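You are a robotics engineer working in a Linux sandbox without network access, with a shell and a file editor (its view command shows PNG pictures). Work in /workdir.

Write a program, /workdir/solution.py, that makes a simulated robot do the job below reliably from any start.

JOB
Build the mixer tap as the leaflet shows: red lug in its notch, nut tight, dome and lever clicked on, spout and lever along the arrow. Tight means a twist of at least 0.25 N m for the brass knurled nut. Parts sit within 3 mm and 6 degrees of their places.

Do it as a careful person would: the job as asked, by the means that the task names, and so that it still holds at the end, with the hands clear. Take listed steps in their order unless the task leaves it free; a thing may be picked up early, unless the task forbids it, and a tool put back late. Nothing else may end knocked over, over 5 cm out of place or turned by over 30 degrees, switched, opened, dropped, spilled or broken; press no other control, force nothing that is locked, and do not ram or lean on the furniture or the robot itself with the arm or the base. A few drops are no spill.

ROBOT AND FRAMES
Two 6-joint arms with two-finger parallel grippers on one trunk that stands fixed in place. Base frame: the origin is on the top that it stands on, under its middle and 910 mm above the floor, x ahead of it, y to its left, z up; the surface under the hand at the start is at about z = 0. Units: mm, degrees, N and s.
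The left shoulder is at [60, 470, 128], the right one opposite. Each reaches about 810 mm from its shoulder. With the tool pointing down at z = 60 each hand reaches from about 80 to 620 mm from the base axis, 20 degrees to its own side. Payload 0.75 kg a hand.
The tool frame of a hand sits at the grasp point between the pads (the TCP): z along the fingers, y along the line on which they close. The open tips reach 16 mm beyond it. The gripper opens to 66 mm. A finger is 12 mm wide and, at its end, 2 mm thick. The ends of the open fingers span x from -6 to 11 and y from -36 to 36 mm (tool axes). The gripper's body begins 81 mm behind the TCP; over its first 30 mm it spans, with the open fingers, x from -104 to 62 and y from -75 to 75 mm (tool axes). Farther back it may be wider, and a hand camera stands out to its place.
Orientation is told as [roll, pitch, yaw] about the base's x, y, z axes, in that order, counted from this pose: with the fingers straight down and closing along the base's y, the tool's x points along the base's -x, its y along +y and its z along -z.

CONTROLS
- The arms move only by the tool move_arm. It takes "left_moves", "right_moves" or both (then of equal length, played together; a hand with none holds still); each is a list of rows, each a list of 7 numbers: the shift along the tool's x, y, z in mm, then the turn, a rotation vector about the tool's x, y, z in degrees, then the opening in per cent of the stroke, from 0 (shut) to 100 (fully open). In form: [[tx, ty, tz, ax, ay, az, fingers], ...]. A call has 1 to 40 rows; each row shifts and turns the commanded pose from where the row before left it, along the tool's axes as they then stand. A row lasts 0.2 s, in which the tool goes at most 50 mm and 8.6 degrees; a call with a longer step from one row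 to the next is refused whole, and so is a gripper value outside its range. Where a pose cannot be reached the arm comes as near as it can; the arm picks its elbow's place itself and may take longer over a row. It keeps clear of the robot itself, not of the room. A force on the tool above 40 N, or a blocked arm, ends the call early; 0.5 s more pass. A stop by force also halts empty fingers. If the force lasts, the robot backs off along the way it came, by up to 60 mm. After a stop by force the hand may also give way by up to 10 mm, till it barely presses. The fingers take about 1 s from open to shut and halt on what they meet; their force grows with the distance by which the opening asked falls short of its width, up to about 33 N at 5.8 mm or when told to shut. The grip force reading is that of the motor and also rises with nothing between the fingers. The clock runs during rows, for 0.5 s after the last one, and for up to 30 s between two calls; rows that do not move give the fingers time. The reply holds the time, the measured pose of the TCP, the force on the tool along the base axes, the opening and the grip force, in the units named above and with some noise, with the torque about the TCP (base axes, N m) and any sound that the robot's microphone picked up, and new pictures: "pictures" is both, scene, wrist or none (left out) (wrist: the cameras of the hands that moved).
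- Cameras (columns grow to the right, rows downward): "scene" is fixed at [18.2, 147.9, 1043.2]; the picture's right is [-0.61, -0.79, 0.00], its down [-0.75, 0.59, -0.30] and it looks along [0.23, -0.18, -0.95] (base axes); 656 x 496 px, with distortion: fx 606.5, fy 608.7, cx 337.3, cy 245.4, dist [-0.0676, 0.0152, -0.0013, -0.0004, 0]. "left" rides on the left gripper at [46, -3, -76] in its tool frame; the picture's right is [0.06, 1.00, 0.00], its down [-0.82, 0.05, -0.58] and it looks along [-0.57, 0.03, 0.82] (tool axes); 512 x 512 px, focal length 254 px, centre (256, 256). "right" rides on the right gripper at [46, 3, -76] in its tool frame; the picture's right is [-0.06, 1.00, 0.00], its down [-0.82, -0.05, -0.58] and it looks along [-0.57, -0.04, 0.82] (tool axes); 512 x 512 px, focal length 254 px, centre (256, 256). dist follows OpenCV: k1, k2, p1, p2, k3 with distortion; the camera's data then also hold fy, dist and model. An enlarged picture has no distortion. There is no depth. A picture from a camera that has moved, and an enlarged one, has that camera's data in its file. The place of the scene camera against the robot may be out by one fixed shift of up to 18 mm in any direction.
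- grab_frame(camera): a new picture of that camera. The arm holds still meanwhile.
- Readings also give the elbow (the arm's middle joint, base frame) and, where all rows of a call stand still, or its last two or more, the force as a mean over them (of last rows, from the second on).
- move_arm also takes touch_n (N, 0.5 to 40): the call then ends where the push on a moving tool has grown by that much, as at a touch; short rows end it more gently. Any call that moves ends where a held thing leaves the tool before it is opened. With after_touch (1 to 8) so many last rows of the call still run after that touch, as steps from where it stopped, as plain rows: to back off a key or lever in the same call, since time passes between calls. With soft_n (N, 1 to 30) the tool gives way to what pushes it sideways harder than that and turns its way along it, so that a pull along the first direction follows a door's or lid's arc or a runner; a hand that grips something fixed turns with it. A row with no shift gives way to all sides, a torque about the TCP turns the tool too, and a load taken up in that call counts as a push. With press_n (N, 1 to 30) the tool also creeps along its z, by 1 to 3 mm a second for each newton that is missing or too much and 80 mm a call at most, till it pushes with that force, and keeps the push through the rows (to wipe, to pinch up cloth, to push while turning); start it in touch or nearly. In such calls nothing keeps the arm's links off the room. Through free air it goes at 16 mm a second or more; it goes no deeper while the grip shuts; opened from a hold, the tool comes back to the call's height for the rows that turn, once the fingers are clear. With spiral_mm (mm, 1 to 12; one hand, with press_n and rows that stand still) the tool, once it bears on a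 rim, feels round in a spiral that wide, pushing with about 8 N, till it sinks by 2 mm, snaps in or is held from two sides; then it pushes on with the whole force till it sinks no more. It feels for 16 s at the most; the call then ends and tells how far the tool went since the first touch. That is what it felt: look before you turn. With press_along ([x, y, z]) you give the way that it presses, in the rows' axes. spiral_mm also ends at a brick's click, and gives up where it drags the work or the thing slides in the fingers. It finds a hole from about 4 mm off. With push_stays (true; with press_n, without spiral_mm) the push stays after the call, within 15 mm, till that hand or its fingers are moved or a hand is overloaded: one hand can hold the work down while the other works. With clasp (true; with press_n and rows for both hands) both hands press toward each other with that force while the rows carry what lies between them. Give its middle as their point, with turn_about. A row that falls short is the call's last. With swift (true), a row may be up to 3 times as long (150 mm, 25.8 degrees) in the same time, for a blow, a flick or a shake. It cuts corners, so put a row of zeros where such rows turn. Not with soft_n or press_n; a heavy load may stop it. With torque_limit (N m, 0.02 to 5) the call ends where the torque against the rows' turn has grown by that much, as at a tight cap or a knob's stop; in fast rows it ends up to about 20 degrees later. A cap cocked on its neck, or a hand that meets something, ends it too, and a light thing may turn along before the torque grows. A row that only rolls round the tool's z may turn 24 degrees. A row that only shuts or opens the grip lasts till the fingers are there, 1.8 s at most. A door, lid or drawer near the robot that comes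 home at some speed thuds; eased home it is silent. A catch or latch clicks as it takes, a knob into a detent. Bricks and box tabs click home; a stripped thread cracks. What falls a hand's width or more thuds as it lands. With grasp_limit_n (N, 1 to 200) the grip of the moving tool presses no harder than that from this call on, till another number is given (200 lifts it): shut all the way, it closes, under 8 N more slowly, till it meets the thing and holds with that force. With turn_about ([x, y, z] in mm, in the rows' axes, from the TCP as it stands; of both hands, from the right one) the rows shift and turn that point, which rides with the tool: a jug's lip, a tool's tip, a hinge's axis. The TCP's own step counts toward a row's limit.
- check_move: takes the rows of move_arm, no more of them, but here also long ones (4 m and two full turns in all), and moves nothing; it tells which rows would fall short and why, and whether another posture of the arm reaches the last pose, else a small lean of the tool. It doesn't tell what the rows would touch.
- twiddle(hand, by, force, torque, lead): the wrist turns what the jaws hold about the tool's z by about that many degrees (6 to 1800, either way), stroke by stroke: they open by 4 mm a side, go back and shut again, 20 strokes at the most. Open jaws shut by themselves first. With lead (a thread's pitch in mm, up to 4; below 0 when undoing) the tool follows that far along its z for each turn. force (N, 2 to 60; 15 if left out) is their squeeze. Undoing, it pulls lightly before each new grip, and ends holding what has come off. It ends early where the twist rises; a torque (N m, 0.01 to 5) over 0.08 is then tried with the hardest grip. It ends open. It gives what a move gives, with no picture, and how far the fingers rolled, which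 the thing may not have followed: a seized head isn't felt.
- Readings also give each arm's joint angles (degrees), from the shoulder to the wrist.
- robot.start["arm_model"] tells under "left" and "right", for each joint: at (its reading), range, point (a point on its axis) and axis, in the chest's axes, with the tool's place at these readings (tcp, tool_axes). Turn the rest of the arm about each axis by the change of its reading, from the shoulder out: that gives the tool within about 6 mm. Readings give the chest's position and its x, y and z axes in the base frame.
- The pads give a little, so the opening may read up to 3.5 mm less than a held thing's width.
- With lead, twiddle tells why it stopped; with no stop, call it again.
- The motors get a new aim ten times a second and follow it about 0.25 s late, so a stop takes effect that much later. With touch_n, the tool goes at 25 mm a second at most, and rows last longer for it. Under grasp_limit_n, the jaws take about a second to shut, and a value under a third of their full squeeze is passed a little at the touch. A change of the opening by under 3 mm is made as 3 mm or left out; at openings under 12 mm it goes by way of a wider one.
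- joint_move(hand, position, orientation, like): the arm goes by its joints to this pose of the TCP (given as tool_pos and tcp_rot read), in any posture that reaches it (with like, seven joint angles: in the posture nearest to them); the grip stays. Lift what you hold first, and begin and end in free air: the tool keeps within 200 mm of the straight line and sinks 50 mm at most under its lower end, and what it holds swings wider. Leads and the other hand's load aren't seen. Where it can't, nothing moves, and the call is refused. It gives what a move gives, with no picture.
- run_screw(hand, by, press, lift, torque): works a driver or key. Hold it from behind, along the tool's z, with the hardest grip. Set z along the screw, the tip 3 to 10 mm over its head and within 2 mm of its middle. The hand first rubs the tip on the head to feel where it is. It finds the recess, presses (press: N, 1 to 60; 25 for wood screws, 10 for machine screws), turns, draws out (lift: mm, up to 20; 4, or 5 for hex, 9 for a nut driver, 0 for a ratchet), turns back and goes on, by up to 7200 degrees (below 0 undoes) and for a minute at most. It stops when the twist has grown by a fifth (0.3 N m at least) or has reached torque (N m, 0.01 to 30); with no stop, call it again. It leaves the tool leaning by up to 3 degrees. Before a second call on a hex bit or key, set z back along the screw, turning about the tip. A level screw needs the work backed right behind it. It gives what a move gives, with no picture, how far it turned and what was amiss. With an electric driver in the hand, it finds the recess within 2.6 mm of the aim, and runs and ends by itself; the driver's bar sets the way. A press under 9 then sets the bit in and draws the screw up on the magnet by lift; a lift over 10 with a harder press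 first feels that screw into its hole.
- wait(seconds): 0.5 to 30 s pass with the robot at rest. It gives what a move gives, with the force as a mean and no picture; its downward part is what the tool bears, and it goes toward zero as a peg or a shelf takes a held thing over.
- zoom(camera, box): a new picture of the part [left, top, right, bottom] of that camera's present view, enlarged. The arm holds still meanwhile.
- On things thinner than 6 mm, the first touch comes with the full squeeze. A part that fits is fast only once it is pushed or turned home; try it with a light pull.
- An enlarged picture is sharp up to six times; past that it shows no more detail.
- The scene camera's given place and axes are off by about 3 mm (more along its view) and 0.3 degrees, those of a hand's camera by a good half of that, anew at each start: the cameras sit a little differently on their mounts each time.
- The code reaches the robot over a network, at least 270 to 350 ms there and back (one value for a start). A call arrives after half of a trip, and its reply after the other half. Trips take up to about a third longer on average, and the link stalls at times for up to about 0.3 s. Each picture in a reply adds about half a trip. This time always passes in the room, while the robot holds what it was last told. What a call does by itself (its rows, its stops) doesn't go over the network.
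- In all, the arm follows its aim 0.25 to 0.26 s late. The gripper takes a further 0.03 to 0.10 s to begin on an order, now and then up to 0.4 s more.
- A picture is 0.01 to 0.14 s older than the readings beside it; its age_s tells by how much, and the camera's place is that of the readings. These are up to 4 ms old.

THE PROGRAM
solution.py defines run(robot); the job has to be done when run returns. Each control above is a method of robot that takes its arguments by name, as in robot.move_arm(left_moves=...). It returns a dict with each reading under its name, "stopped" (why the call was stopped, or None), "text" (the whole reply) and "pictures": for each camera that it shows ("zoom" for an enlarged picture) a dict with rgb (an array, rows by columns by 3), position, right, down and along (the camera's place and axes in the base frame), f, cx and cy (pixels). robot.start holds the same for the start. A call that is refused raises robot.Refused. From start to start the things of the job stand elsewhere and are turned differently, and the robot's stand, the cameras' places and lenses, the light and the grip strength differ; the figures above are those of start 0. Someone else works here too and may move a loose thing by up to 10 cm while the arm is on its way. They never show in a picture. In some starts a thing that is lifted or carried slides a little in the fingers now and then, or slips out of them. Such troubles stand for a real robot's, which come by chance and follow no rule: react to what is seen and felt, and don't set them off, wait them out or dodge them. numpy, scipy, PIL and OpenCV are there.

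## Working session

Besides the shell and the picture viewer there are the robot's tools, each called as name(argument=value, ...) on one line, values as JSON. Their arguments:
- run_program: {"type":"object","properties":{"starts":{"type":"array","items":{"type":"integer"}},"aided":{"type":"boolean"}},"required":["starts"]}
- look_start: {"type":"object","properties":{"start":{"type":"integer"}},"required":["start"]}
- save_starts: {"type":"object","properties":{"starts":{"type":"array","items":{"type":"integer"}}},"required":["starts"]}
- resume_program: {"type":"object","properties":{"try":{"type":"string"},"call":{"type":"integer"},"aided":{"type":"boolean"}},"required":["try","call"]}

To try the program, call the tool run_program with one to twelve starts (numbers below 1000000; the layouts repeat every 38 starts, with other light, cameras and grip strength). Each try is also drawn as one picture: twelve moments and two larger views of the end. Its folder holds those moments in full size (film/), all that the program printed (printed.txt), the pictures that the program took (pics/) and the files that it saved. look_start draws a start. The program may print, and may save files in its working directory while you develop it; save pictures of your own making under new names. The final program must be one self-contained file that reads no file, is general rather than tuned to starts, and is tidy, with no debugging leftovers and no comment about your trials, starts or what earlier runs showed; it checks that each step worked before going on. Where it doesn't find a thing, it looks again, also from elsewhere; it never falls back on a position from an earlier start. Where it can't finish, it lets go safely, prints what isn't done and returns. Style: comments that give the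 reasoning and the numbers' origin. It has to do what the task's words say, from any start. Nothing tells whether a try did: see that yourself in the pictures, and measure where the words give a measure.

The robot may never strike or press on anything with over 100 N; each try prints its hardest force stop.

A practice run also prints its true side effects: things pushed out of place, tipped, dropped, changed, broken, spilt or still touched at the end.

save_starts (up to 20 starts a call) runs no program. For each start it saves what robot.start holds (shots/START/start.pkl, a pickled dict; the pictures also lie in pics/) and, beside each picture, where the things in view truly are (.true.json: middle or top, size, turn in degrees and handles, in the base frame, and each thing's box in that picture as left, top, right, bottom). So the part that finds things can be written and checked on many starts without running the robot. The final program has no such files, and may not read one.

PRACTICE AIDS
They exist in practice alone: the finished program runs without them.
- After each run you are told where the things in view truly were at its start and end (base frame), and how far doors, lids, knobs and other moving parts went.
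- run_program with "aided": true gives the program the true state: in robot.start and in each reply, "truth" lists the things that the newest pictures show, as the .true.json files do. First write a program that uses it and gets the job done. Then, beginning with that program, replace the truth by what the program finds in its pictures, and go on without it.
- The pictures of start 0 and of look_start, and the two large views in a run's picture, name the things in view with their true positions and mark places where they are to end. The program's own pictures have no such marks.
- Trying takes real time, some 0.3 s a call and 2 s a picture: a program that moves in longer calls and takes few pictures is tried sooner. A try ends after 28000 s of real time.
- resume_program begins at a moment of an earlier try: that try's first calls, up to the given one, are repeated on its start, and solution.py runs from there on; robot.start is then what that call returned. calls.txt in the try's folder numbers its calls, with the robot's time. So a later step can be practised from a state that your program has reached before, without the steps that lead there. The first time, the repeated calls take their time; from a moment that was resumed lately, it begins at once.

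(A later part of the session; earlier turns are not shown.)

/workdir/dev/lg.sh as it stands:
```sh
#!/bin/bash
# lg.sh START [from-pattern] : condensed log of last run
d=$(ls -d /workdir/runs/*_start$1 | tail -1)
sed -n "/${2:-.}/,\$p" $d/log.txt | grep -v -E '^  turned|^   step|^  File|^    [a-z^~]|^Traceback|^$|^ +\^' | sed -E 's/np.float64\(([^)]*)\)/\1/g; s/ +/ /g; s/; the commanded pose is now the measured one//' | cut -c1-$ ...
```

run_program(starts=[0,5,25,12,2,10])

```text
start 0: the program ran to its end; ended at 920 s after 352 calls; force stops 0; side effects: none; picture: runs/022_start0/film.png
truly, at the start (base frame, mm): tap body block middle [226.0, -31.0, 84.0], turned -19.0 degrees; tap cartridge middle [195.0, 138.0, 42.0], turned -85.0 degrees; swivel spout middle [295.0, -255.0, 34.0], turned 154.0 degrees; brass knurled nut middle [258.0, 241.0, 23.0], turned 177.0 degrees; chrome dome cover middle [295.0, 152.0, 36.0], turned 71.0 degrees; tap lever middle [344.0, 345.0, 28.0], turned 91.0 degrees; tap parts board middle [289.0, -15.0, 40.0], turned -91.0 degrees; tap leaflet middle [612.0, -30.0, 133.0], turned -98.0 degrees
truly, at the end (base frame, mm): tap body block middle [221.0, -39.0, 84.0], turned -15.0 degrees; swivel spout middle [246.0, -44.0, 133.0], turned -14.0 degrees; chrome dome cover middle [163.0, -23.0, 157.0], turned 45.0 degrees; tap lever middle [200.0, -32.0, 205.0], turned -14.0 degrees
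The tap is built.

start 5: the program ran to its end; ended at 1103 s after 446 calls; force stops 3, the hardest at 40 N; side effects: none; picture: runs/022_start5/film.png
truly, at the start (base frame, mm): tap body block middle [308.0, 5.0, 84.0], turned -151.0 degrees; tap cartridge middle [94.0, 307.0, 16.0], turned -93.0 degrees; swivel spout middle [272.0, -270.0, 30.0], turned 16.0 degrees; brass knurled nut middle [227.0, 360.0, 22.0], turned -127.0 degrees; chrome dome cover middle [299.0, 209.0, 36.0], turned -89.0 degrees; tap lever middle [350.0, 305.0, 28.0], turned 16.0 degrees; tap parts board middle [296.0, 14.0, 40.0], turned -89.0 degrees; tap leaflet middle [567.0, -132.0, 133.0], turned -91.0 degrees
truly, at the end (base frame, mm): tap body block middle [311.0, 5.0, 84.0], turned -148.0 degrees; tap cartridge middle [361.0, 38.0, 164.0], turned -149.0 degrees; swivel spout middle [287.0, -7.0, 133.0], turned -149.0 degrees; brass knurled nut middle [361.0, 37.0, 161.0], turned 96.0 degrees; chrome dome cover middle [361.0, 37.0, 157.0], turned -88.0 degrees; tap lever middle [329.0, 17.0, 205.0], turned -149.0 degrees
The tap is built.

start 25: the program ran to its end; ended at 1037 s after 377 calls; force stops 0; side effects: none; picture: runs/022_start25/film.png
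truly, at the start (base frame, mm): tap body block middle [188.0, 14.0, 80.0], turned -174.0 degrees; tap cartridge middle [138.0, 263.0, 42.0], turned 115.0 degrees; swivel spout middle [293.0, -228.0, 67.0], turned 2.0 degrees; brass knurled nut middle [210.0, 328.0, 19.0], turned -11.0 degrees; chrome dome cover middle [250.0, -134.0, 36.0], turned -56.0 degrees; tap lever middle [349.0, 336.0, 15.0], turned 166.0 degrees; tap parts board middle [279.0, -28.0, 40.0], turned -88.0 degrees
truly, at the end (base frame, mm): tap body block middle [187.0, 5.0, 80.0], turned -169.0 degrees; tap cartridge middle [241.0, 17.0, 163.0], turned -169.0 degrees; swivel spout middle [158.0, 4.0, 128.0], turned -172.0 degrees; brass knurled nut middle [242.0, 16.0, 160.0], turned -167.0 degrees; chrome dome cover middle [242.0, 16.0, 156.0], turned -43.0 degrees; tap lever middle [273.0, 174.0, 21.0], turned 112.0 degrees
Stopped: the lever is not home. Not done: lever.

start 12: the program ran to its end; ended at 754 s after 273 calls; force stops 0; side effects: none; picture: runs/022_start12/film.png
truly, at the start (base frame, mm): tap body block middle [201.0, 4.0, 84.0], turned -92.0 degrees; tap cartridge middle [58.0, 135.0, 16.0], turned -100.0 degrees; swivel spout middle [285.0, -242.0, 30.0], turned -13.0 degrees; brass knurled nut middle [279.0, 269.0, 23.0], turned 134.0 degrees; chrome dome cover middle [280.0, 171.0, 36.0], turned 179.0 degrees; tap lever middle [352.0, 294.0, 28.0], turned 87.0 degrees; tap parts board middle [241.0, 2.0, 40.0], turned -92.0 degrees; tap leaflet middle [555.0, 12.0, 133.0], turned -83.0 degrees
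truly, at the end (base frame, mm): tap body block middle [202.0, 3.0, 84.0], turned -92.0 degrees; tap cartridge middle [204.0, 62.0, 164.0], turned -93.0 degrees; swivel spout middle [204.0, -23.0, 133.0], turned -91.0 degrees; brass knurled nut middle [205.0, 63.0, 161.0], turned 96.0 degrees; chrome dome cover middle [205.0, 63.0, 157.0], turned 176.0 degrees; tap lever middle [204.0, 24.0, 205.0], turned -92.0 degrees
The tap is built.

start 2: the program ran to its end; ended at 1367 s after 516 calls; force stops 0; side effects: none; picture: runs/022_start2/film.png
truly, at the start (base frame, mm): tap body block middle [311.0, -44.0, 84.0], turned 130.0 degrees; tap cartridge middle [137.0, 216.0, 42.0], turned 67.0 degrees; swivel spout middle [315.0, -331.0, 25.0], turned -67.0 degrees; brass knurled nut middle [272.0, 260.0, 23.0], turned -61.0 degrees; chrome dome cover middle [321.0, 180.0, 36.0], turned -168.0 degrees; tap lever middle [388.0, 283.0, 28.0], turned 156.0 degrees; tap parts board middle [285.0, -31.0, 40.0], turned -87.0 degrees; tap leaflet middle [587.0, 4.0, 133.0], turned -95.0 degrees
truly, at the end (base frame, mm): tap body block middle [310.0, -48.0, 84.0], turned 134.0 degrees; swivel spout middle [295.0, -27.0, 133.0], turned 132.0 degrees; chrome dome cover middle [352.0, -91.0, 157.0], turned -88.0 degrees; tap lever middle [325.0, -64.0, 205.0], turned 134.0 degrees
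The tap is built.

start 10: the program ran to its end; ended at 1399 s after 546 calls; force stops 1, the hardest at 40 N; side effects: none; picture: runs/022_start10/film.png
truly, at the start (base frame, mm): tap body block middle [277.0, -82.0, 84.0], turned 61.0 degrees; tap cartridge middle [184.0, 117.0, 42.0], turned -111.0 degrees; swivel spout middle [230.0, -308.0, 30.0], turned -14.0 degrees; brass knurled nut middle [223.0, 298.0, 19.0], turned -91.0 degrees; chrome dome cover middle [283.0, 111.0, 36.0], turned 89.0 degrees; tap lever middle [338.0, 367.0, 19.0], turned 121.0 degrees; tap parts board middle [296.0, -62.0, 40.0], turned -90.0 degrees; tap leaflet middle [597.0, -79.0, 133.0], turned -102.0 degrees
truly, at the end (base frame, mm): tap body block middle [278.0, -80.0, 84.0], turned 61.0 degrees; tap cartridge middle [250.0, -133.0, 164.0], turned 58.0 degrees; swivel spout middle [291.0, -58.0, 133.0], turned 61.0 degrees; brass knurled nut middle [249.0, -132.0, 161.0], turned 64.0 degrees; chrome dome cover middle [359.0, 195.0, 36.0], turned -145.0 degrees; tap lever middle [338.0, 367.0, 19.0], turned 121.0 degrees
Stopped: the dome is not home. Not done: dome, lever.
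```

```bash
cd /workdir; dev/lg.sh 10 '===== dome' | grep -v -E '^ block|^ recognise' | head -120
```

```text
===== dome 967.1 1223.9
choose dome inf None
choose dome inf None
<run_path>.Trouble: neither hand can take the dome
TROUBLE Trouble('neither hand can take the dome')
inspect dome 0.49 0.49 331 mid [ 518. -257. 21.] tilt 55 yaw -20
choose dome inf None
choose dome inf None
<run_path>.Trouble: neither hand can take the dome
TROUBLE Trouble('neither hand can take the dome')
inspect dome 0.34 0.34 270 mid [ 514. -257. 23.] tilt 54 yaw -31
choose dome inf None
choose dome inf None
<run_path>.Trouble: neither hand can take the dome
TROUBLE Trouble('neither hand can take the dome')
inspect dome 0.5 0.5 323 mid [ 513. -256. 22.] tilt 56 yaw -22
choose dome inf None
choose dome inf None
<run_path>.Trouble: neither hand can take the dome
TROUBLE Trouble('neither hand can take the dome')
inspect dome 0.51 0.51 321 mid [ 512. -256. 22.] tilt 57 yaw -14
choose dome inf None
choose dome inf None
<run_path>.Trouble: neither hand can take the dome
TROUBLE Trouble('neither hand can take the dome')
inspect dome 0.36 0.36 235 mid [ 512. -256. 23.] tilt 57 yaw -6
choose dome inf None
choose dome inf None
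<run_path>.Trouble: neither hand can take the dome
TROUBLE Trouble('neither hand can take the dome')
inspect dome 0.51 0.51 320 mid [ 512. -256. 22.] tilt 57 yaw -16
choose dome inf None
choose dome inf None
<run_path>.Trouble: neither hand can take the dome
TROUBLE Trouble('neither hand can take the dome')
inspect dome 0.51 0.51 317 mid [ 512. -255. 21.] tilt 57 yaw -9
choose dome inf None
choose dome inf None
<run_path>.Trouble: neither hand can take the dome
TROUBLE Trouble('neither hand can take the dome')
inspect dome 0.37 0.37 229 mid [ 512. -254. 19.] tilt 57 yaw -1
choose dome inf None
choose dome inf None
<run_path>.Trouble: neither hand can take the dome
TROUBLE Trouble('neither hand can take the dome')
inspect dome 0.34 0.34 239 mid [ 510. -255. 19.] tilt 48 yaw 2
choose dome inf None
choose dome inf None
<run_path>.Trouble: neither hand can take the dome
TROUBLE Trouble('neither hand can take the dome')
inspect dome 0.51 0.51 315 mid [ 511. -253. 17.] tilt 57 yaw 8
choose dome inf None
choose dome inf None
<run_path>.Trouble: neither hand can take the dome
TROUBLE Trouble('neither hand can take the dome')
inspect dome 0.49 0.49 324 mid [ 507. -252. 17.] tilt 50 yaw 11
choose dome inf None
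choose dome inf None
<run_path>.Trouble: neither hand can take the dome
TROUBLE Trouble('neither hand can take the dome')
inspect dome 0.49 0.49 322 mid [ 506. -251. 16.] tilt 49 yaw -1
choose dome inf None
choose dome inf None
<run_path>.Trouble: neither hand can take the dome
TROUBLE Trouble('neither hand can take the dome')
inspect dome 0.48 0.48 331 mid [ 506. -249. 14.] tilt 49 yaw -1
choose dome inf None
choose dome inf None
<run_path>.Trouble: neither hand can take the dome
<run_path>.Lost: the dome is not home
```

```bash
cd /workdir && dev/lg.sh 25 '===== lever' | grep -v -E '^ block' | head -60
```

```text
===== lever 722.2 785.5
choose lever 0.64 ('left', 45, 'lean', 0.0, 'way', 0)
 refit lever 0.57 461 1 [ 2.4 -0.97 0.98 -0.7 0.6 -1.23]
 shut lever t=806.8 gap=44.6 F=[-1.7 0.7 2.7] T=[ 0.03 0.17 -0.08]
 refit lever 0.56 342 1 [-1.1 -0.87 0.14 -0.45 -0.72 0.05]
 !! t=812.4 gap=0.0 F=[ 0. 0.6 -0.7] T=[ 0.04 -0.08 0.02] stopped in row 9 (left hand): the held thing left the tool []
<run_path>.Trouble: stopped in row 9 (left hand): the held thing left the tool
TROUBLE Trouble('stopped in row 9 (left hand): the held thing left the tool')
 recognise lever [(0.61, 171), (0.61, 171), (0.61, 171), (0.61, 171), (0.61, 171), (0.61, 171), (0.59, 166), (0.59, 166), (0.59, 166)]
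inspect lever 0.61 0.54 779 mid [277. 178. 16.] tilt 171 yaw 111
choose lever inf None
choose lever inf None
<run_path>.Trouble: neither hand can take the lever
TROUBLE Trouble('neither hand can take the lever')
 recognise lever [(0.63, 171), (0.63, 171), (0.6, 166), (0.6, 166), (0.6, 166), (0.6, 166), (0.59, 166), (0.44, 19), (0.44, 19)]
inspect lever 0.62 0.53 780 mid [278. 178. 16.] tilt 171 yaw 111
choose lever inf None
choose lever inf None
<run_path>.Trouble: neither hand can take the lever
TROUBLE Trouble('neither hand can take the lever')
 recognise lever [(0.63, 171), (0.63, 171), (0.63, 171), (0.61, 166), (0.61, 166), (0.6, 166), (0.6, 166), (0.44, 20), (0.44, 19)]
inspect lever 0.63 0.54 780 mid [278. 178. 16.] tilt 171 yaw 111
choose lever inf None
choose lever inf None
<run_path>.Trouble: neither hand can take the lever
TROUBLE Trouble('neither hand can take the lever')
 recognise lever [(0.62, 171), (0.62, 171), (0.6, 166), (0.6, 166), (0.6, 166), (0.6, 166), (0.59, 166), (0.44, 20), (0.43, 23)]
inspect lever 0.62 0.53 780 mid [278. 178. 16.] tilt 172 yaw 111
choose lever inf None
choose lever inf None
<run_path>.Trouble: neither hand can take the lever
TROUBLE Trouble('neither hand can take the lever')
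 recognise lever [(0.62, 171), (0.62, 171), (0.6, 166), (0.6, 166), (0.6, 166), (0.59, 166), (0.59, 166), (0.45, 19), (0.44, 19)]
inspect lever 0.61 0.51 780 mid [277. 178. 16.] tilt 171 yaw 111
choose lever inf None
choose lever inf None
<run_path>.Trouble: neither hand can take the lever
TROUBLE Trouble('neither hand can take the lever')
 recognise lever [(0.63, 171), (0.62, 171), (0.6, 166), (0.6, 166), (0.6, 166), (0.6, 166), (0.59, 166), (0.44, 20), (0.44, 20)]
inspect lever 0.62 0.53 780 mid [278. 178. 16.] tilt 171 yaw 111
choose lever inf None
choose lever inf None
<run_path>.Trouble: neither hand can take the lever
TROUBLE Trouble('neither hand can take the lever')
 recognise lever [(0.62, 171), (0.62, 171), (0.62, 171), (0.59, 166), (0.59, 166), (0.58, 166), (0.58, 166), (0.45, 19), (0.44, 19)]
inspect lever 0.62 0.53 780 mid [278. 178. 16.] tilt 172 yaw 111
choose lever inf None
choose lever inf None
<run_path>.Trouble: neither hand can take the lever
TROUBLE Trouble('neither hand can take the lever')
 recognise lever [(0.63, 171), (0.63, 171), (0.63, 171), (0.6, 166), (0.6, 166), (0.6, 166), (0.59, 166), (0.45, 20), (0.44, 23)]
inspect lever 0.63 0.53 780 mid [278. 178. 16.] tilt 171 yaw 111
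choose lever inf None
choose lever inf None
<run_path>.Trouble: neither hand can take the lever
TROUBLE Trouble('neither hand can take the lever')
 recognise lever [(0.61, 171), (0.61, 171), (0.61, 171), (0.6, 166), (0.6, 166), (0.6, 166), (0.6, 166), (0.45, 19), (0.44, 18)]
inspect lever 0.62 0.51 780 mid [277. 178. 16.] tilt 171 yaw 112
choose lever inf None
choose lever inf None
```

```bash
cd /workdir && W=200 dev/lg.sh 10 | sed '/===== dome/q' | grep -v -E '^ block|^ recognise|^ press|^ refit|^ shut' | head -110
```

```text
spot block 0.5 [ 245. -141.96 66. 0. 0. 60. ]
left seat [ 0.87 2.19 -1.8 0.05 0.25 -0.03] 0.65
spot block 0.44 [ 237.5 -149.46 66. 0. 0. 60. ]
right seat [-1.28 1.32 -1.4 -0.05 0.34 -0.02] 0.7
calibrated [ 259.36 -131.2 61.98 0.34 -0.4 60.64] [0.72 0.4 0.87 0.73 0.94 2.73 1.35 2.56] [-0.46 0.67 0.3 -1.9 -0.76 -2.09] [-0.26 0.47 0.08 0.24 -3.21 1.84]
inspect spout 0.48 0.32 1154 mid [ 240. -305. 27.] tilt 91 yaw -14
inspect nut 0.81 0.81 958 mid [227. 302. 15.] tilt 12 yaw -94
inspect dome 0.55 0.55 338 mid [ 516. -257. 23.] tilt 57 yaw -10
 red 0.8
inspect cartridge 0.61 0.47 789 mid [195. 120. 37.] tilt 0 yaw -111
inspect lever 0.64 0.52 1023 mid [341. 373. 14.] tilt 1 yaw 120
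post [(0.56, array([ 414., -258., 7.])), (0.56, array([ 414., -258., 7.])), (0.24, array([290., 109., -3.]))]
===== spout 217.4 208.7
choose spout 4.57 ('right', 19.4, 'lean', 77.0, 'way', 0)
 !! t=244.5 gap=0.0 F=[ 0. -0.1 -2.2] T=[ 0.05 -0.09 -0.07] stopped in row 5 (right hand): the held thing left the tool []
<run_path>.Trouble: stopped in row 5 (right hand): the held thing left the tool
TROUBLE Trouble('stopped in row 5 (right hand): the held thing left the tool')
inspect spout 0.36 0.03 1116 mid [ 235. -307. 41.] tilt 92 yaw -18
choose spout 4.29 ('right', 19.4, 'lean', 77.0, 'way', 0)
 !! t=272.3 gap=0.0 F=[ 0.5 -0.1 -2.6] T=[ 0.07 -0.04 -0.06] stopped in row 4 (right hand): the held thing left the tool []
<run_path>.Trouble: stopped in row 4 (right hand): the held thing left the tool
TROUBLE Trouble('stopped in row 4 (right hand): the held thing left the tool')
inspect spout 0.44 0.04 1141 mid [ 234. -305. 37.] tilt 90 yaw -19
choose spout 4.27 ('right', 19.4, 'lean', 77.0, 'way', 0)
 !! t=302.3 gap=0.0 F=[-1.3 -1.1 -0.9] T=[ 0.1 -0.05 -0.04] stopped in row 5 (right hand): the held thing left the tool []
<run_path>.Trouble: stopped in row 5 (right hand): the held thing left the tool
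TROUBLE Trouble('stopped in row 5 (right hand): the held thing left the tool')
inspect spout 0.1 0.07 1077 mid [ 244. -296. 100.] tilt 97 yaw -5
inspect spout 0.52 0.35 1097 mid [ 241. -289. 28.] tilt 92 yaw -15
choose spout 4.52 ('right', 19.4, 'lean', 77.0, 'way', 0)
<run_path>.Missing: spout
TROUBLE Missing('spout')
 !! t=364.5 gap=0.0 F=[ 0.3 0.6 -2.3] T=[ 0.13 -0.09 -0.05] stopped in row 1 (right hand): the held thing left the tool []
<run_path>.Trouble: stopped in row 1 (right hand): the held thing left the tool
TROUBLE Trouble('stopped in row 1 (right hand): the held thing left the tool')
inspect spout 0.44 0.04 1118 mid [ 236. -291. 42.] tilt 92 yaw -19
choose spout 4.24 ('right', 19.4, 'lean', 77.0, 'way', 0)
<run_path>.Missing: spout
TROUBLE Missing('spout')
inspect spout 0.21 0.07 1208 mid [ 237. -291. 39.] tilt 81 yaw -22
inspect spout 0.54 0.32 1112 mid [ 249. -275. 28.] tilt 93 yaw -17
choose spout 4.54 ('right', 19.4, 'lean', 77.0, 'way', 0)
 above [ 0.27 0.18 97.28 0.13 -0.42 -0.1 ] t=469.6 gap=20.3 F=[ 0.6 -3.2 -4. ] T=[-0.03 0.05 -0.02]
 hang 86 [-0.13 -0.01 85.26 0.32 -0.49 0.29] t=472.3 gap=20.3 F=[ 0.3 2.7 -1.4] T=[-0.04 0.06 -0.14]
 hang 74 [-0.91 0.74 74.36 1.03 0.01 0.49] t=474.4 gap=20.3 F=[ 0. 2.5 -0.1] T=[ 0. 0.06 -0.13]
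 hang 62 [ 0.23 1.04 61.34 1.95 1.24 -0.04] t=476.5 gap=20.3 F=[ 0. -3.8 -1.7] T=[0.05 0.05 0.1 ]
check spout 0.54 [(0.56, 817), (0.46, 167)] [-0.47 0.93 49.68 1.26 4.26 -0.36]
stroke spout 0 57.94 ('right', 'lean', 0.0, 'arc', 0)
 align 0.55 [(0.5, 197), (0.77, 44)] [ 0.38 0.56 9.93 0.88 -1.53 0.73] t=527.0 gap=52.8 F=[0.1 0.7 3.5] T=[-0.82 0.37 -0.03]
 !! t=539.7 gap=53.1 F=[ -7.1 -11.7 31.2] T=[-0.39 0.29 0.03] None ['heard: snap']
check spout 0.5 [(0.48, 474), (0.58, 161)] [ 0.36 0.33 6.24 0.07 0.89 -0.39]
===== cartridge 228.9 554.1
choose cartridge 1.1 ('right', 35.2, 'lean', 16.0, 'way', 0)
 above [-0.21 -0.31 95.92 0.05 0.12 -0.11] t=585.7 gap=33.6 F=[2. 4.4 0.5] T=[-0.02 0.06 -0.03]
<run_path>.Trouble: the cartridge does not go down
TROUBLE Trouble('the cartridge does not go down')
 red 0.7 0.0
check cartridge 0.51 [(0.52, 156), (0.33, 128), (0.56, 169), (0.59, 39), (0.65, 60)] [ 0.53 -0.05 64.84 -0.2 0.06 -4. ]
===== nut 228.9 638.0
choose nut 3.18 ('left', 48.7, 'lean', 35.0, 'way', 0)
 !! t=662.2 gap=0.0 F=[-0.3 0.8 -0.6] T=[-0.04 -0.01 0. ] stopped in row 12 (left hand): the held thing left the tool []
<run_path>.Trouble: stopped in row 12 (left hand): the held thing left the tool
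TROUBLE Trouble('stopped in row 12 (left hand): the held thing left the tool')
inspect nut 0.26 0.26 524 mid [184. 265. 18.] tilt 97 yaw 180
inspect nut 0.34 0.34 995 mid [302. 105. 45.] tilt 14 yaw -91
choose nut 1.52 ('right', 48.7, 'lean', 25.0, 'way', 0)
 !! t=743.4 gap=65.6 F=[0.7 2.6 3.9] T=[ 0.03 0.16 -0.04] stopped in row 2 (right hand): the force on the tool passed its limit at 40 N (the readings are from after the stop) []
<run_path>.Trouble: stopped in row 2 (right hand): the force on the tool passed its limit at 40 N (the readings are from after the stop)
TROUBLE Trouble('stopped in row 2 (right hand): the force on the tool passed its limit at 40 N (the readings are from after the stop)')
inspect nut 0.34 0.34 914 mid [305. 104. 44.] tilt 3 yaw -92
choose nut 3.03 ('left', 48.7, 'lean', 35.0, 'way', 0)
 !! t=784.8 gap=0.0 F=[-0.5 0.7 -0.2] T=[-0.05 -0.03 0.06] stopped in row 6 (left hand): the held thing left the tool []
<run_path>.Trouble: stopped in row 6 (left hand): the held thing left the tool
TROUBLE Trouble('stopped in row 6 (left hand): the held thing left the tool')
inspect nut 0.76 0.76 622 mid [247. 120. 28.] tilt 89 yaw -99
choose nut 5.64 ('left', 48.7, 'lean', 45.0, 'way', 0)
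 above [ -0.25 0.64 94.9 0.11 -0. -30.07] t=853.7 gap=46.6 F=[ 0.4 0.8 -1.6] T=[0.04 0.09 0.03]
<run_path>.Trouble: the nut does not go down
TROUBLE Trouble('the nut does not go down')
inspect nut 0.77 0.77 501 mid [251. 119. 28.] tilt 90 yaw -100
choose nut 5.63 ('left', 48.7, 'lean', 45.0, 'way', 0)
 above [ -0.17 -0.2 94.38 0.06 -0.29 -30.08] t=931.6 gap=46.2 F=[-0.8 4.6 -1.4] T=[ 0.04 -0.03 0.02]
check nut 0.45 [(0.45, 638)] [ 1.02 0.56 87.41 8.71 -0.43 -30.39]
stroke nut -300 353.11 ('right', 'lean', 0.0, 'arc', -300)
 stroke -300 300 [ 1.44 0.68 87.03 -0.16 0.33 60.09] t=1014.6 gap=47.5 F=[ 0.2 5. -3.7] T=[ 0.14 -0.38 0.08]
 stroke -299 599 [ 0.41 -0.18 86.2 0.26 -0.5 60.76] t=1061.8 gap=47.2 F=[-2.2 -1.7 -0.4] T=[ 0.13 -0.38 0.03]
 stroke -300 899 [-0.28 -0.47 84.74 -0.16 0.1 60.49] t=1107.1 gap=46.2 F=[-1.9 -3.8 5.8] T=[-0.13 0.07 0.06]
 stroke -300 1199 [ 0.3 0.04 82.76 0.16 -0.01 60.07] t=1165.1 gap=46.1 F=[ 0.6 -1.1 5.6] T=[-0.26 0.43 0.04]
 !! t=1202.4 gap=46.1 F=[-0.2 1.4 1. ] T=[-0.14 -0.09 -0.05] stopped in row 11 (right hand): the torque grew by the amount asked []
 stroke -172 1370 [ -0.69 0.22 82.93 0.05 -0.41 -176.2 ] t=1213.3 gap=46.1 F=[1.5 1.6 0.4] T=[0. 0.07 0.61]
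check nut 0.58 [(0.58, 785)] [ 0.56 -0.09 81.03 0.17 0.3 -176.2 ]
===== dome 967.1 1223.9
```

```bash
cd /workdir && cat dev/showp.py && python3 dev/showp.py 10 "insp dome" 300
```

```text
exec(open('/workdir/dev/dv.py').read())
def untab(d):
    v=View(d,d['pose']);v.free=np.unpackbits(d['free'])[:v.rgb.shape[0]*v.rgb.shape[1]].reshape(v.rgb.shape[:2]);return v
def loadp(r):
    if not str(r).count('_'): r=lastrun(r)
    elif not r.startswith('/'): r='/workdir/runs/'+r
    P=[]
    with open(r+'/pics.pkl','rb') as f:
        try:
            while True:
                x=pickle.load(f);P+=x if isinstance(x,list) else [x]
        except EOFError: pass
    return P
if __name__=='__main__':
    P=loadp(sys.argv[1])
    if len(sys.argv)==2: print([(i,p[0]) for i,p in enumerate(P)]);sys.exit()
    idx=[]
    for a in sys.argv[2].split(','):
        if a[0].isalpha(): idx+=[i for i,p in enumerate(P) if a in p[0]]
        elif '-' in a[1:]: idx+=range(int(a.split('-')[0]),min(int(a.split('-')[1])+1,len(P)))
        else: idx.append(int(a)%len(P))
    sz=int(sys.argv[3]) if len(sys.argv)>3 else 400
    ims=[]
    for i in idx:
        im=cv2.resize(overlay(untab(P[i][1]),[(SHAPES[n],T) for n,T in P[i][2]],1,.6),(sz,sz),interpolation=cv2.INTER_AREA);cv2.putText(im,f'{i} {P[i][0]}',(3,14),0,.5,(0,255,0),1);ims.append(im)
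    grid(ims,1600//sz,'p')
```

```bash
cd /workdir && python3 dev/showp.py 10 | cut -c1-1500; python3 dev/showp.py 10 0-24 310
```

```text
[(0, 'insp spout'), (1, 'insp spout'), (2, 'insp nut'), (3, 'insp nut'), (4, 'insp dome'), (5, 'insp dome'), (6, 'insp cartridge'), (7, 'insp cartridge'), (8, 'insp lever'), (9, 'insp lever'), (10, 'refit spout'), (11, 'insp spout'), (12, 'insp spout'), (13, 'refit spout'), (14, 'insp spout'), (15, 'insp spout'), (16, 'refit spout'), (17, 'refit spout'), (18, 'insp spout'), (19, 'insp spout'), (20, 'insp spout'), (21, 'insp spout'), (22, 'refit spout'), (23, 'refit spout'), (24, 'insp spout'), (25, 'insp spout'), (26, 'refit spout'), (27, 'insp spout'), (28, 'insp spout'), (29, 'insp spout'), (30, 'insp spout'), (31, 'refit spout'), (32, 'refit spout'), (33, 'refit spout'), (34, 'block'), (35, 'refit spout'), (36, 'refit spout'), (37, 'refit spout'), (38, 'block'), (39, 'block'), (40, 'check spout'), (41, 'check spout'), (42, 'refit spout'), (43, 'block'), (44, 'align'), (45, 'block'), (46, 'block'), (47, 'check spout'), (48, 'check spout'), (49, 'refit cartridge'), (50, 'refit cartridge'), (51, 'refit cartridge'), (52, 'block'), (53, 'block'), (54, 'block'), (55, 'check cartridge'), (56, 'check cartridge'), (57, 'refit nut'), (58, 'refit nut'), (59, 'insp nut'), (60, 'insp nut'), (61, 'insp nut'), (62, 'insp nut'), (63, 'refit nut'), (64, 'insp nut'), (65, 'insp nut'), (66, 'refit nut'), (67, 'refit nut'), (68, 'insp nut'), (69, 'insp nut'), (70, 'refit nut'), (71, 'refit nut'), (72, 'refit nut'), (73, 'block'), (74, 'insp nut'), (75, 'insp nut'), (76, 'refit nut'), (77, 're
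```

View /workdir/v/p.png

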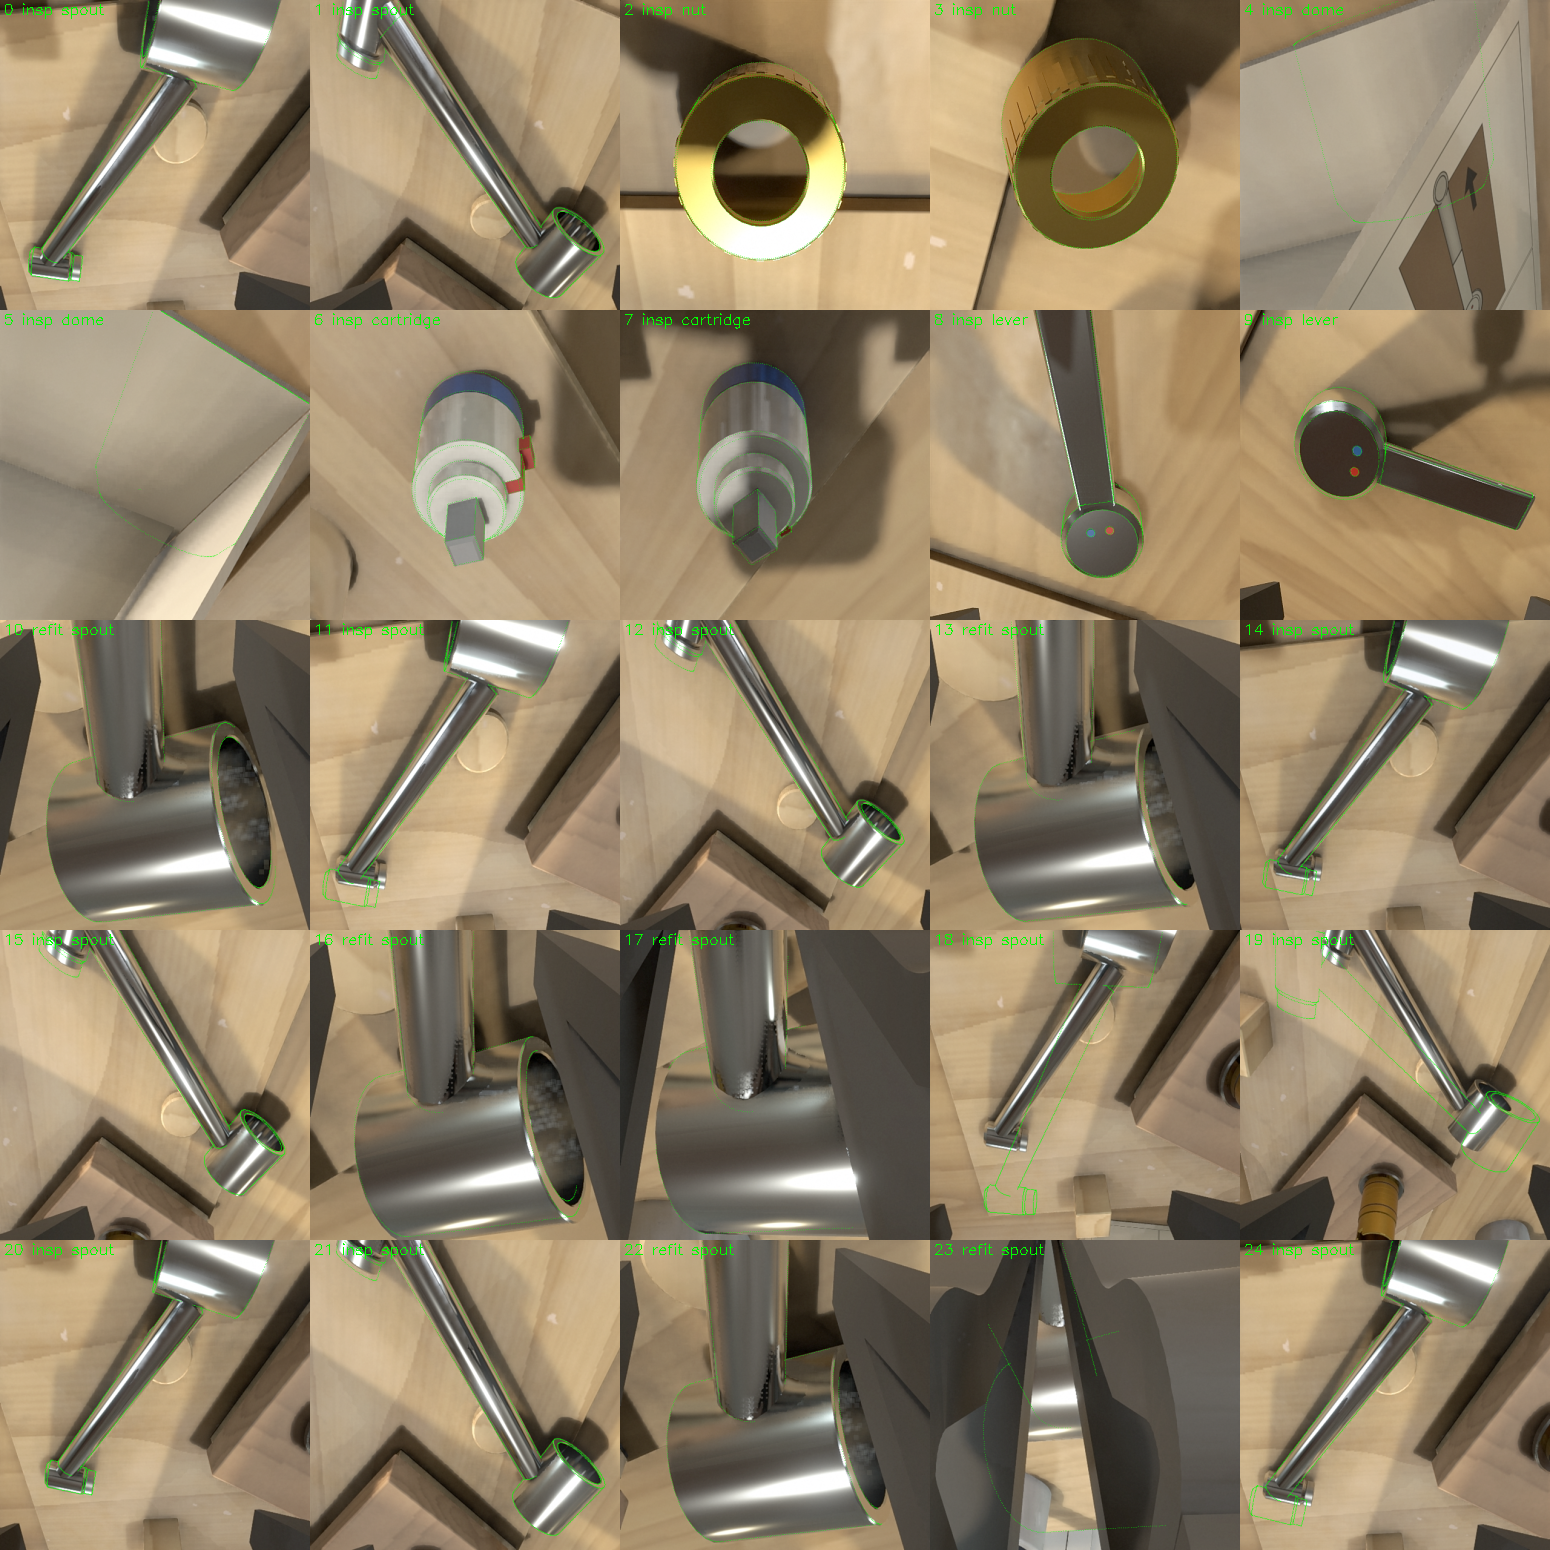

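```bash
cd /workdir && W=150 dev/lg.sh 10 '===== spout' | grep -E '^ press|^ refit|^ shut|above|TROUBLE|=====' | sed -n '1,12p;20,80p'; grep -h "^inspect" runs/01[89]*/log.txt runs/02*/log.txt | awk '{print $2,$3,$4,$5}' | sort | awk '{a[$1]=a[$1]" "$2"/"$4} END{for(k in a) print k,a[k]}' | cut -c1-900
```

```text
===== spout 217.4 208.7
 refit spout 0.54 313 1 [-0.72 1.49 1.66 -0.34 -0.29 1.05]
 shut spout t=242.6 gap=20.3 F=[-1.6 -1.8 1.7] T=[-0.01 -0.03 0.02]
TROUBLE Trouble('stopped in row 5 (right hand): the held thing left the tool')
 refit spout 0.5 261 1 [-2.38 -0.23 -0.41 -0.32 0.06 -0.74]
 shut spout t=270.9 gap=19.8 F=[1.4 0.9 1.9] T=[-0.06 0.17 0.02]
TROUBLE Trouble('stopped in row 4 (right hand): the held thing left the tool')
 refit spout 0.4 292 1 [-1.63 2.35 0.56 0.79 -0.26 -0.15]
 shut spout t=298.3 gap=20.2 F=[ 0.7 -0.1 2.9] T=[-0.04 0.04 0.06]
 refit spout 0.45 121 1 [-1.06 3.06 0.87 2.48 0.47 -0.81]
TROUBLE Trouble('stopped in row 5 (right hand): the held thing left the tool')
 refit spout 0.56 260 1 [-0.25 1.36 2.4 -0.33 -0.03 1.78]
 refit spout 0.62 262 1 [ 0.26 2.51 2.06 -0.36 -0.23 0.19]
 shut spout t=451.3 gap=20.3 F=[ 0.6 0.3 -0.4] T=[ 0.04 0. -0.01]
 refit spout 0.46 115 1 [-0.52 0.73 1.56 -0.14 0.35 -0.65]
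 refit spout 0.67 126 1 [-4.23 -0.91 -0.74 -0.51 1.57 -0.36]
 above [ 0.27 0.18 97.28 0.13 -0.42 -0.1 ] t=469.6 gap=20.3 F=[ 0.6 -3.2 -4. ] T=[-0.03 0.05 -0.02]
 refit spout 0.65 129 1 [-0.62 -0.27 -0.71 0.26 -0.2 0.3 ]
 refit spout 0.62 131 1 [-0.37 0.15 -0.51 0.84 -0.3 0.33]
 refit spout 0.62 135 1 [-0.26 1.26 0.57 2.25 0.48 -0.04]
 refit spout 0.58 472 1 [-0.68 0.32 0.06 0.49 -0.1 0.56]
 shut spout t=515.9 gap=52.8 F=[1.8 2.8 0.2] T=[-0.2 0.07 -0.01]
 press 5 {} [ 0.06 0.61 22.66 -0.02 -1.31 0.49] t=522.8 gap=52.6 F=[ 1.2 1.9 -0.3] T=[-0.33 0.24 0. ]
 press 5 {} [ 0.25 0.39 10.31 -0.11 -1.51 0.48] t=525.0 gap=52.8 F=[0.2 0.2 1.6] T=[-0.98 0.49 0. ]
 press 1 {} [ 0.16 0.35 10.01 -0.11 -1.51 0.48] t=527.0 gap=52.8 F=[0.1 0.7 3.5] T=[-0.82 0.37 -0.03]
 press 10 {} [ 1.53 0.8 8.08 0.84 -1.81 0.62] t=529.6 gap=52.8 F=[-1.5 -1.4 11. ] T=[-0.73 0.42 0.04]
 press 14 {} [ 1.82 0.86 7.92 0.84 -2.01 0.63] t=531.6 gap=53.0 F=[-1.8 -1.9 14.7] T=[-0.7 0.42 0.01]
 press 18 {} [ 2.14 0.86 7.79 0.85 -2.31 0.63] t=533.6 gap=53.0 F=[-3. -3.9 18.2] T=[-0.62 0.39 0. ]
 press 22 {} [ 2.67 0.88 7.16 0.86 -2.61 0.63] t=535.6 gap=53.0 F=[-4.2 -6.5 22.4] T=[-0.51 0.4 0. ]
 press 26 {} [ 2.95 0.81 3.42 0.77 -2.91 0.63] t=537.7 gap=53.1 F=[-4.8 -7.7 23.6] T=[-0.56 0.38 0. ]
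 press 30 {} [ 2.55 0.88 2.35 0.78 -3.01 0.63] t=539.7 gap=53.1 F=[ -7.1 -11.7 31.2] T=[-0.39 0.29 0.03]
 press 1 {} [ 1.46 1.04 2.48 0.84 -1.81 0.62] t=542.1 gap=52.8 F=[-2.8 -4. 4.3] T=[ 0.27 -0.17 -0.03]
===== cartridge 228.9 554.1
 refit cartridge 0.64 351 1 [ 0.61 -0.24 0.08 -0.41 0.14 0.07]
 shut cartridge t=565.5 gap=33.6 F=[-0.8 -3.4 1.6] T=[ 0.15 -0.07 -0.01]
 refit cartridge 0.65 298 1 [-0.1 0.04 0.44 -0.03 0.01 -0.15]
 refit cartridge 0.61 298 1 [-0.18 -0.03 -0.1 0.18 -0.02 0.05]
 above [-0.21 -0.31 95.92 0.05 0.12 -0.11] t=585.7 gap=33.6 F=[2. 4.4 0.5] T=[-0.02 0.06 -0.03]
 press 5 {} [ 0.23 -0.38 67.54 0.02 -0.7 0.07] t=590.3 gap=33.6 F=[1.7 4.6 1.4] T=[-0.01 0.15 -0.03]
 press 5 {} [ 0.28 -0.42 67.55 -0.05 -0.77 0.1 ] t=592.1 gap=33.6 F=[2. 4.9 5.5] T=[-0.06 0.13 -0.04]
 press 3 {'turned': 4} [ 0.31 -0.01 68.77 0.26 -1.26 -3.18] t=594.0 gap=33.6 F=[ 1.6 2. -2.7] T=[ 0.2 -0.17 0.1 ]
 press 3 {'turned': -8} [ 0.56 -0.15 67.36 -0.01 -0.77 3.6 ] t=596.4 gap=33.6 F=[1.7 4.5 6.7] T=[-0.11 0.17 -0.09]
 press 3 {'turned': 4} [ 0.32 -0.51 67.57 0.04 -1.25 0.59] t=598.2 gap=33.6 F=[1.5 1. 1.9] T=[ 0.13 -0.05 0.06]
 press 7 {} [ 0.37 -0.46 67.48 0.12 -1.32 0.39] t=600.0 gap=33.6 F=[0.3 0.6 9.4] T=[-0.05 0.2 0.04]
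 press 3 {'turned': 8} [ 0.73 -0.19 67.34 0.57 -1.27 -4.56] t=602.5 gap=33.6 F=[2.7 1.9 4.9] T=[0.04 0.19 0.49]
 press 3 {'turned': -16} [ 0.36 -0.34 67.47 -0.03 -1.04 5.28] t=606.1 gap=33.6 F=[0.4 5.2 5.2] T=[-0.14 0.29 -0.42]
 press 3 {'turned': 8} [ 0.39 -0.26 67.62 0.11 -1.46 0.92] t=608.5 gap=33.6 F=[ 0.1 -1. 2.9] T=[ 0.13 -0.02 0.06]
 press 9 {} [ 0.38 -0.31 67.51 0.18 -1.39 0.89] t=610.3 gap=33.6 F=[-0.8 -0.5 10.5] T=[-0.08 0.23 0.04]
 press 3 {'turned': 12} [ 1.59 0.81 67.37 0.86 -1.37 -8.23] t=613.3 gap=33.6 F=[3.6 5.6 3.4] T=[-0.03 0.12 0.5 ]
 press 3 {'turned': -24} [-0.57 -0.56 67.59 -0.33 -0.5 9.03] t=618.1 gap=33.4 F=[0.1 3. 3.3] T=[-0.14 0.12 -0.48]
 press 3 {'turned': 12} [-0.29 -0.76 67.69 0.16 -1.25 0.96] t=621.2 gap=33.4 F=[-0.1 -1.4 6. ] T=[0.09 0.04 0.11]
 press 11 {} [-0.4 -0.68 67.46 0.3 -1.11 0.7 ] t=623.0 gap=33.4 F=[-1. -2.4 10.9] T=[-0.06 0.24 0.09]
TROUBLE Trouble('the cartridge does not go down')
===== nut 228.9 638.0
 refit nut 0.66 359 1 [ 0.1 -1.35 0.84 -0.8 -0.06 0. ]
 shut nut t=656.3 gap=46.6 F=[ 0.4 -0.7 -0.7] T=[0.02 0.01 0.03]
 refit nut 0.8 262 1 [ 0.76 0.95 0.73 -0.13 -0.45 0. ]
TROUBLE Trouble('stopped in row 12 (left hand): the held thing left the tool')
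 refit nut 0.24 425 3 [ 0.93 -2.93 0.8 -4.6 8.49 -0. ]
TROUBLE Trouble('stopped in row 2 (right hand): the force on the tool passed its limit at 40 N (the readings are from after the stop)')
 refit nut 0.21 367 3 [-1.07 -5.34 -0.72 -2.27 -2.25 0. ]
 shut nut t=779.9 gap=53.0 F=[ 1.4 -1.2 -0.3] T=[-0.04 -0.03 0.03]
 refit nut 0.23 297 3 [ 3.17 2.75 3.98 1.79 -2.39 -0. ]
TROUBLE Trouble('stopped in row 6 (left hand): the held thing left the tool')
 refit nut 0.73 495 1 [ 0.18 1.56 2.47 0.07 0.46 -0. ]
 shut nut t=826.3 gap=46.6 F=[-0.1 1. 2.2] T=[ 0.04 -0.08 0.03]
 refit nut 0.75 388 1 [-0.97 -0.22 0.9 0.07 0.44 -0. ]
 refit nut 0.75 388 1 [ 0.18 0.43 0.41 0.21 0.02 -0. ]
 above [ -0.25 0.64 94.9 0.11 -0. -30.07] t=853.7 gap=46.6 F=[ 0.4 0.8 -1.6] T=[0.04 0.09 0.03]
 press 5 {} [ -2.69 -0.71 93.39 -0.79 0.16 -30.43] t=857.3 gap=46.6 F=[-0.9 1. 4.1] T=[-0.03 -0.01 -0.02]
 press 7 {} [ -2.81 -1.46 92.76 -1.37 -0.3 -30.63] t=859.3 gap=46.4 F=[-1.1 0.9 6.5] T=[ 0.11 -0.16 0.01]
 press 9 {} [ -3.05 -1.71 92.77 -1.47 -0.3 -30.73] t=861.3 gap=46.4 F=[-0.8 0.4 8.5] T=[ 0.22 -0.13 0.12]
 press 11 {} [ -3.18 -1.87 92.59 -1.77 -0.24 -30.92] t=863.4 gap=46.4 F=[-0.9 -0.5 10.8] T=[ 0.23 -0.12 0.09]
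nut  0.04/mid 0.26/524 0.34/914 0.34/995 0.64/997 0.65/1000 0.67/mid 0.68/mid 0.69/1000 0.69/mid 0.69/mid 0.71/900 0.73/mid 0.76/622 0.77/501 0.8/957 0.8/mid 0.8/mid 0.81/958
cartridge  0.07/mid 0.11/mid 0.19/205 0.45/mid 0.49/692 0.5/mid 0.5/mid 0.51/804 0.51/mid 0.54/mid 0.56/mid 0.56/mid 0.57/mid 0.57/mid 0.57/mid 0.57/mid 0.57/mid 0.58/745 0.58/mid 0.58/mid 0.59/670 0.59/mid 0.61/789 0.61/mid 0.61/mid 0.64/mid 0.65/763 0.65/mid 0.67/mid 0.7/442 0.72/443 0.72/445 0.74/446
spout  0.1/1077 0.21/1208 0.36/1116 0.43/1114 0.44/1118 0.44/1141 0.44/mid 0.46/1301 0.46/mid 0.47/1307 0.47/1184 0.48/1154 0.51/mid 0.52/1097 0.54/1112 0.56/1116 0.56/mid 0.58/mid
lever  0.02/mid 0.05/mid 0.15/742 0.15/355 0.15/mid 0.19/512 0.23/mid 0.27/584 0.27/mid 0.29/379 0.29/489 0.3/657 0.32/mid 0.32/mid 0.34/753 0.34/450 0.34/mid 0.34/mid 0.36/462 0.36/474 0.36/mid 0.37/mid 0.37/mid 0.38/mid 0.38/mid 0.39/474 0.39/mid 0.39/mid 0.4/mid 0.4/mid 0.4/mid 0.4/mid 0.4/mid 0.41/292 0.42/mid 0.42/mid 0.42/mid 0.43/mid 0.43/mid 0.44/mid 0.45/mid 0.45/mid 0.46/mid 0.46/mid 0.48/mid 0.49/172 0.51/131 0.52/1053 0.53/81 0.54/1069 0.54/mid 0.58/mid 0.58/mid 0.59/mid 0.61/780 0.61/779 0.61/1061 0.62/780 0.62/780 0.62/780 0.62/780 0.62/780 0.62/780 0.62/780 0.62/mid 0.63/780 0.63/780 0.63/780 0.63/780 0.64/1023 0.64/1089 0.67/mid 0.68/mid 0.69/1037 0.9/mid
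dome  0.11/553 0.34/239 0.34/270 0.36/235 0.37/229 0.48/331 0.49/322 0.49/324 0.49/331 0.5/323 0.51/315 0.51/317 0.51/320 0.51/321 0.55/338 0.57/644 0.57/mid 0.61/mid 0.61/mid 0.63/637 0.64/640 0.65/617 0.65/641 0.7/66 0.74/mid 0.75/mid 0.77/645
```

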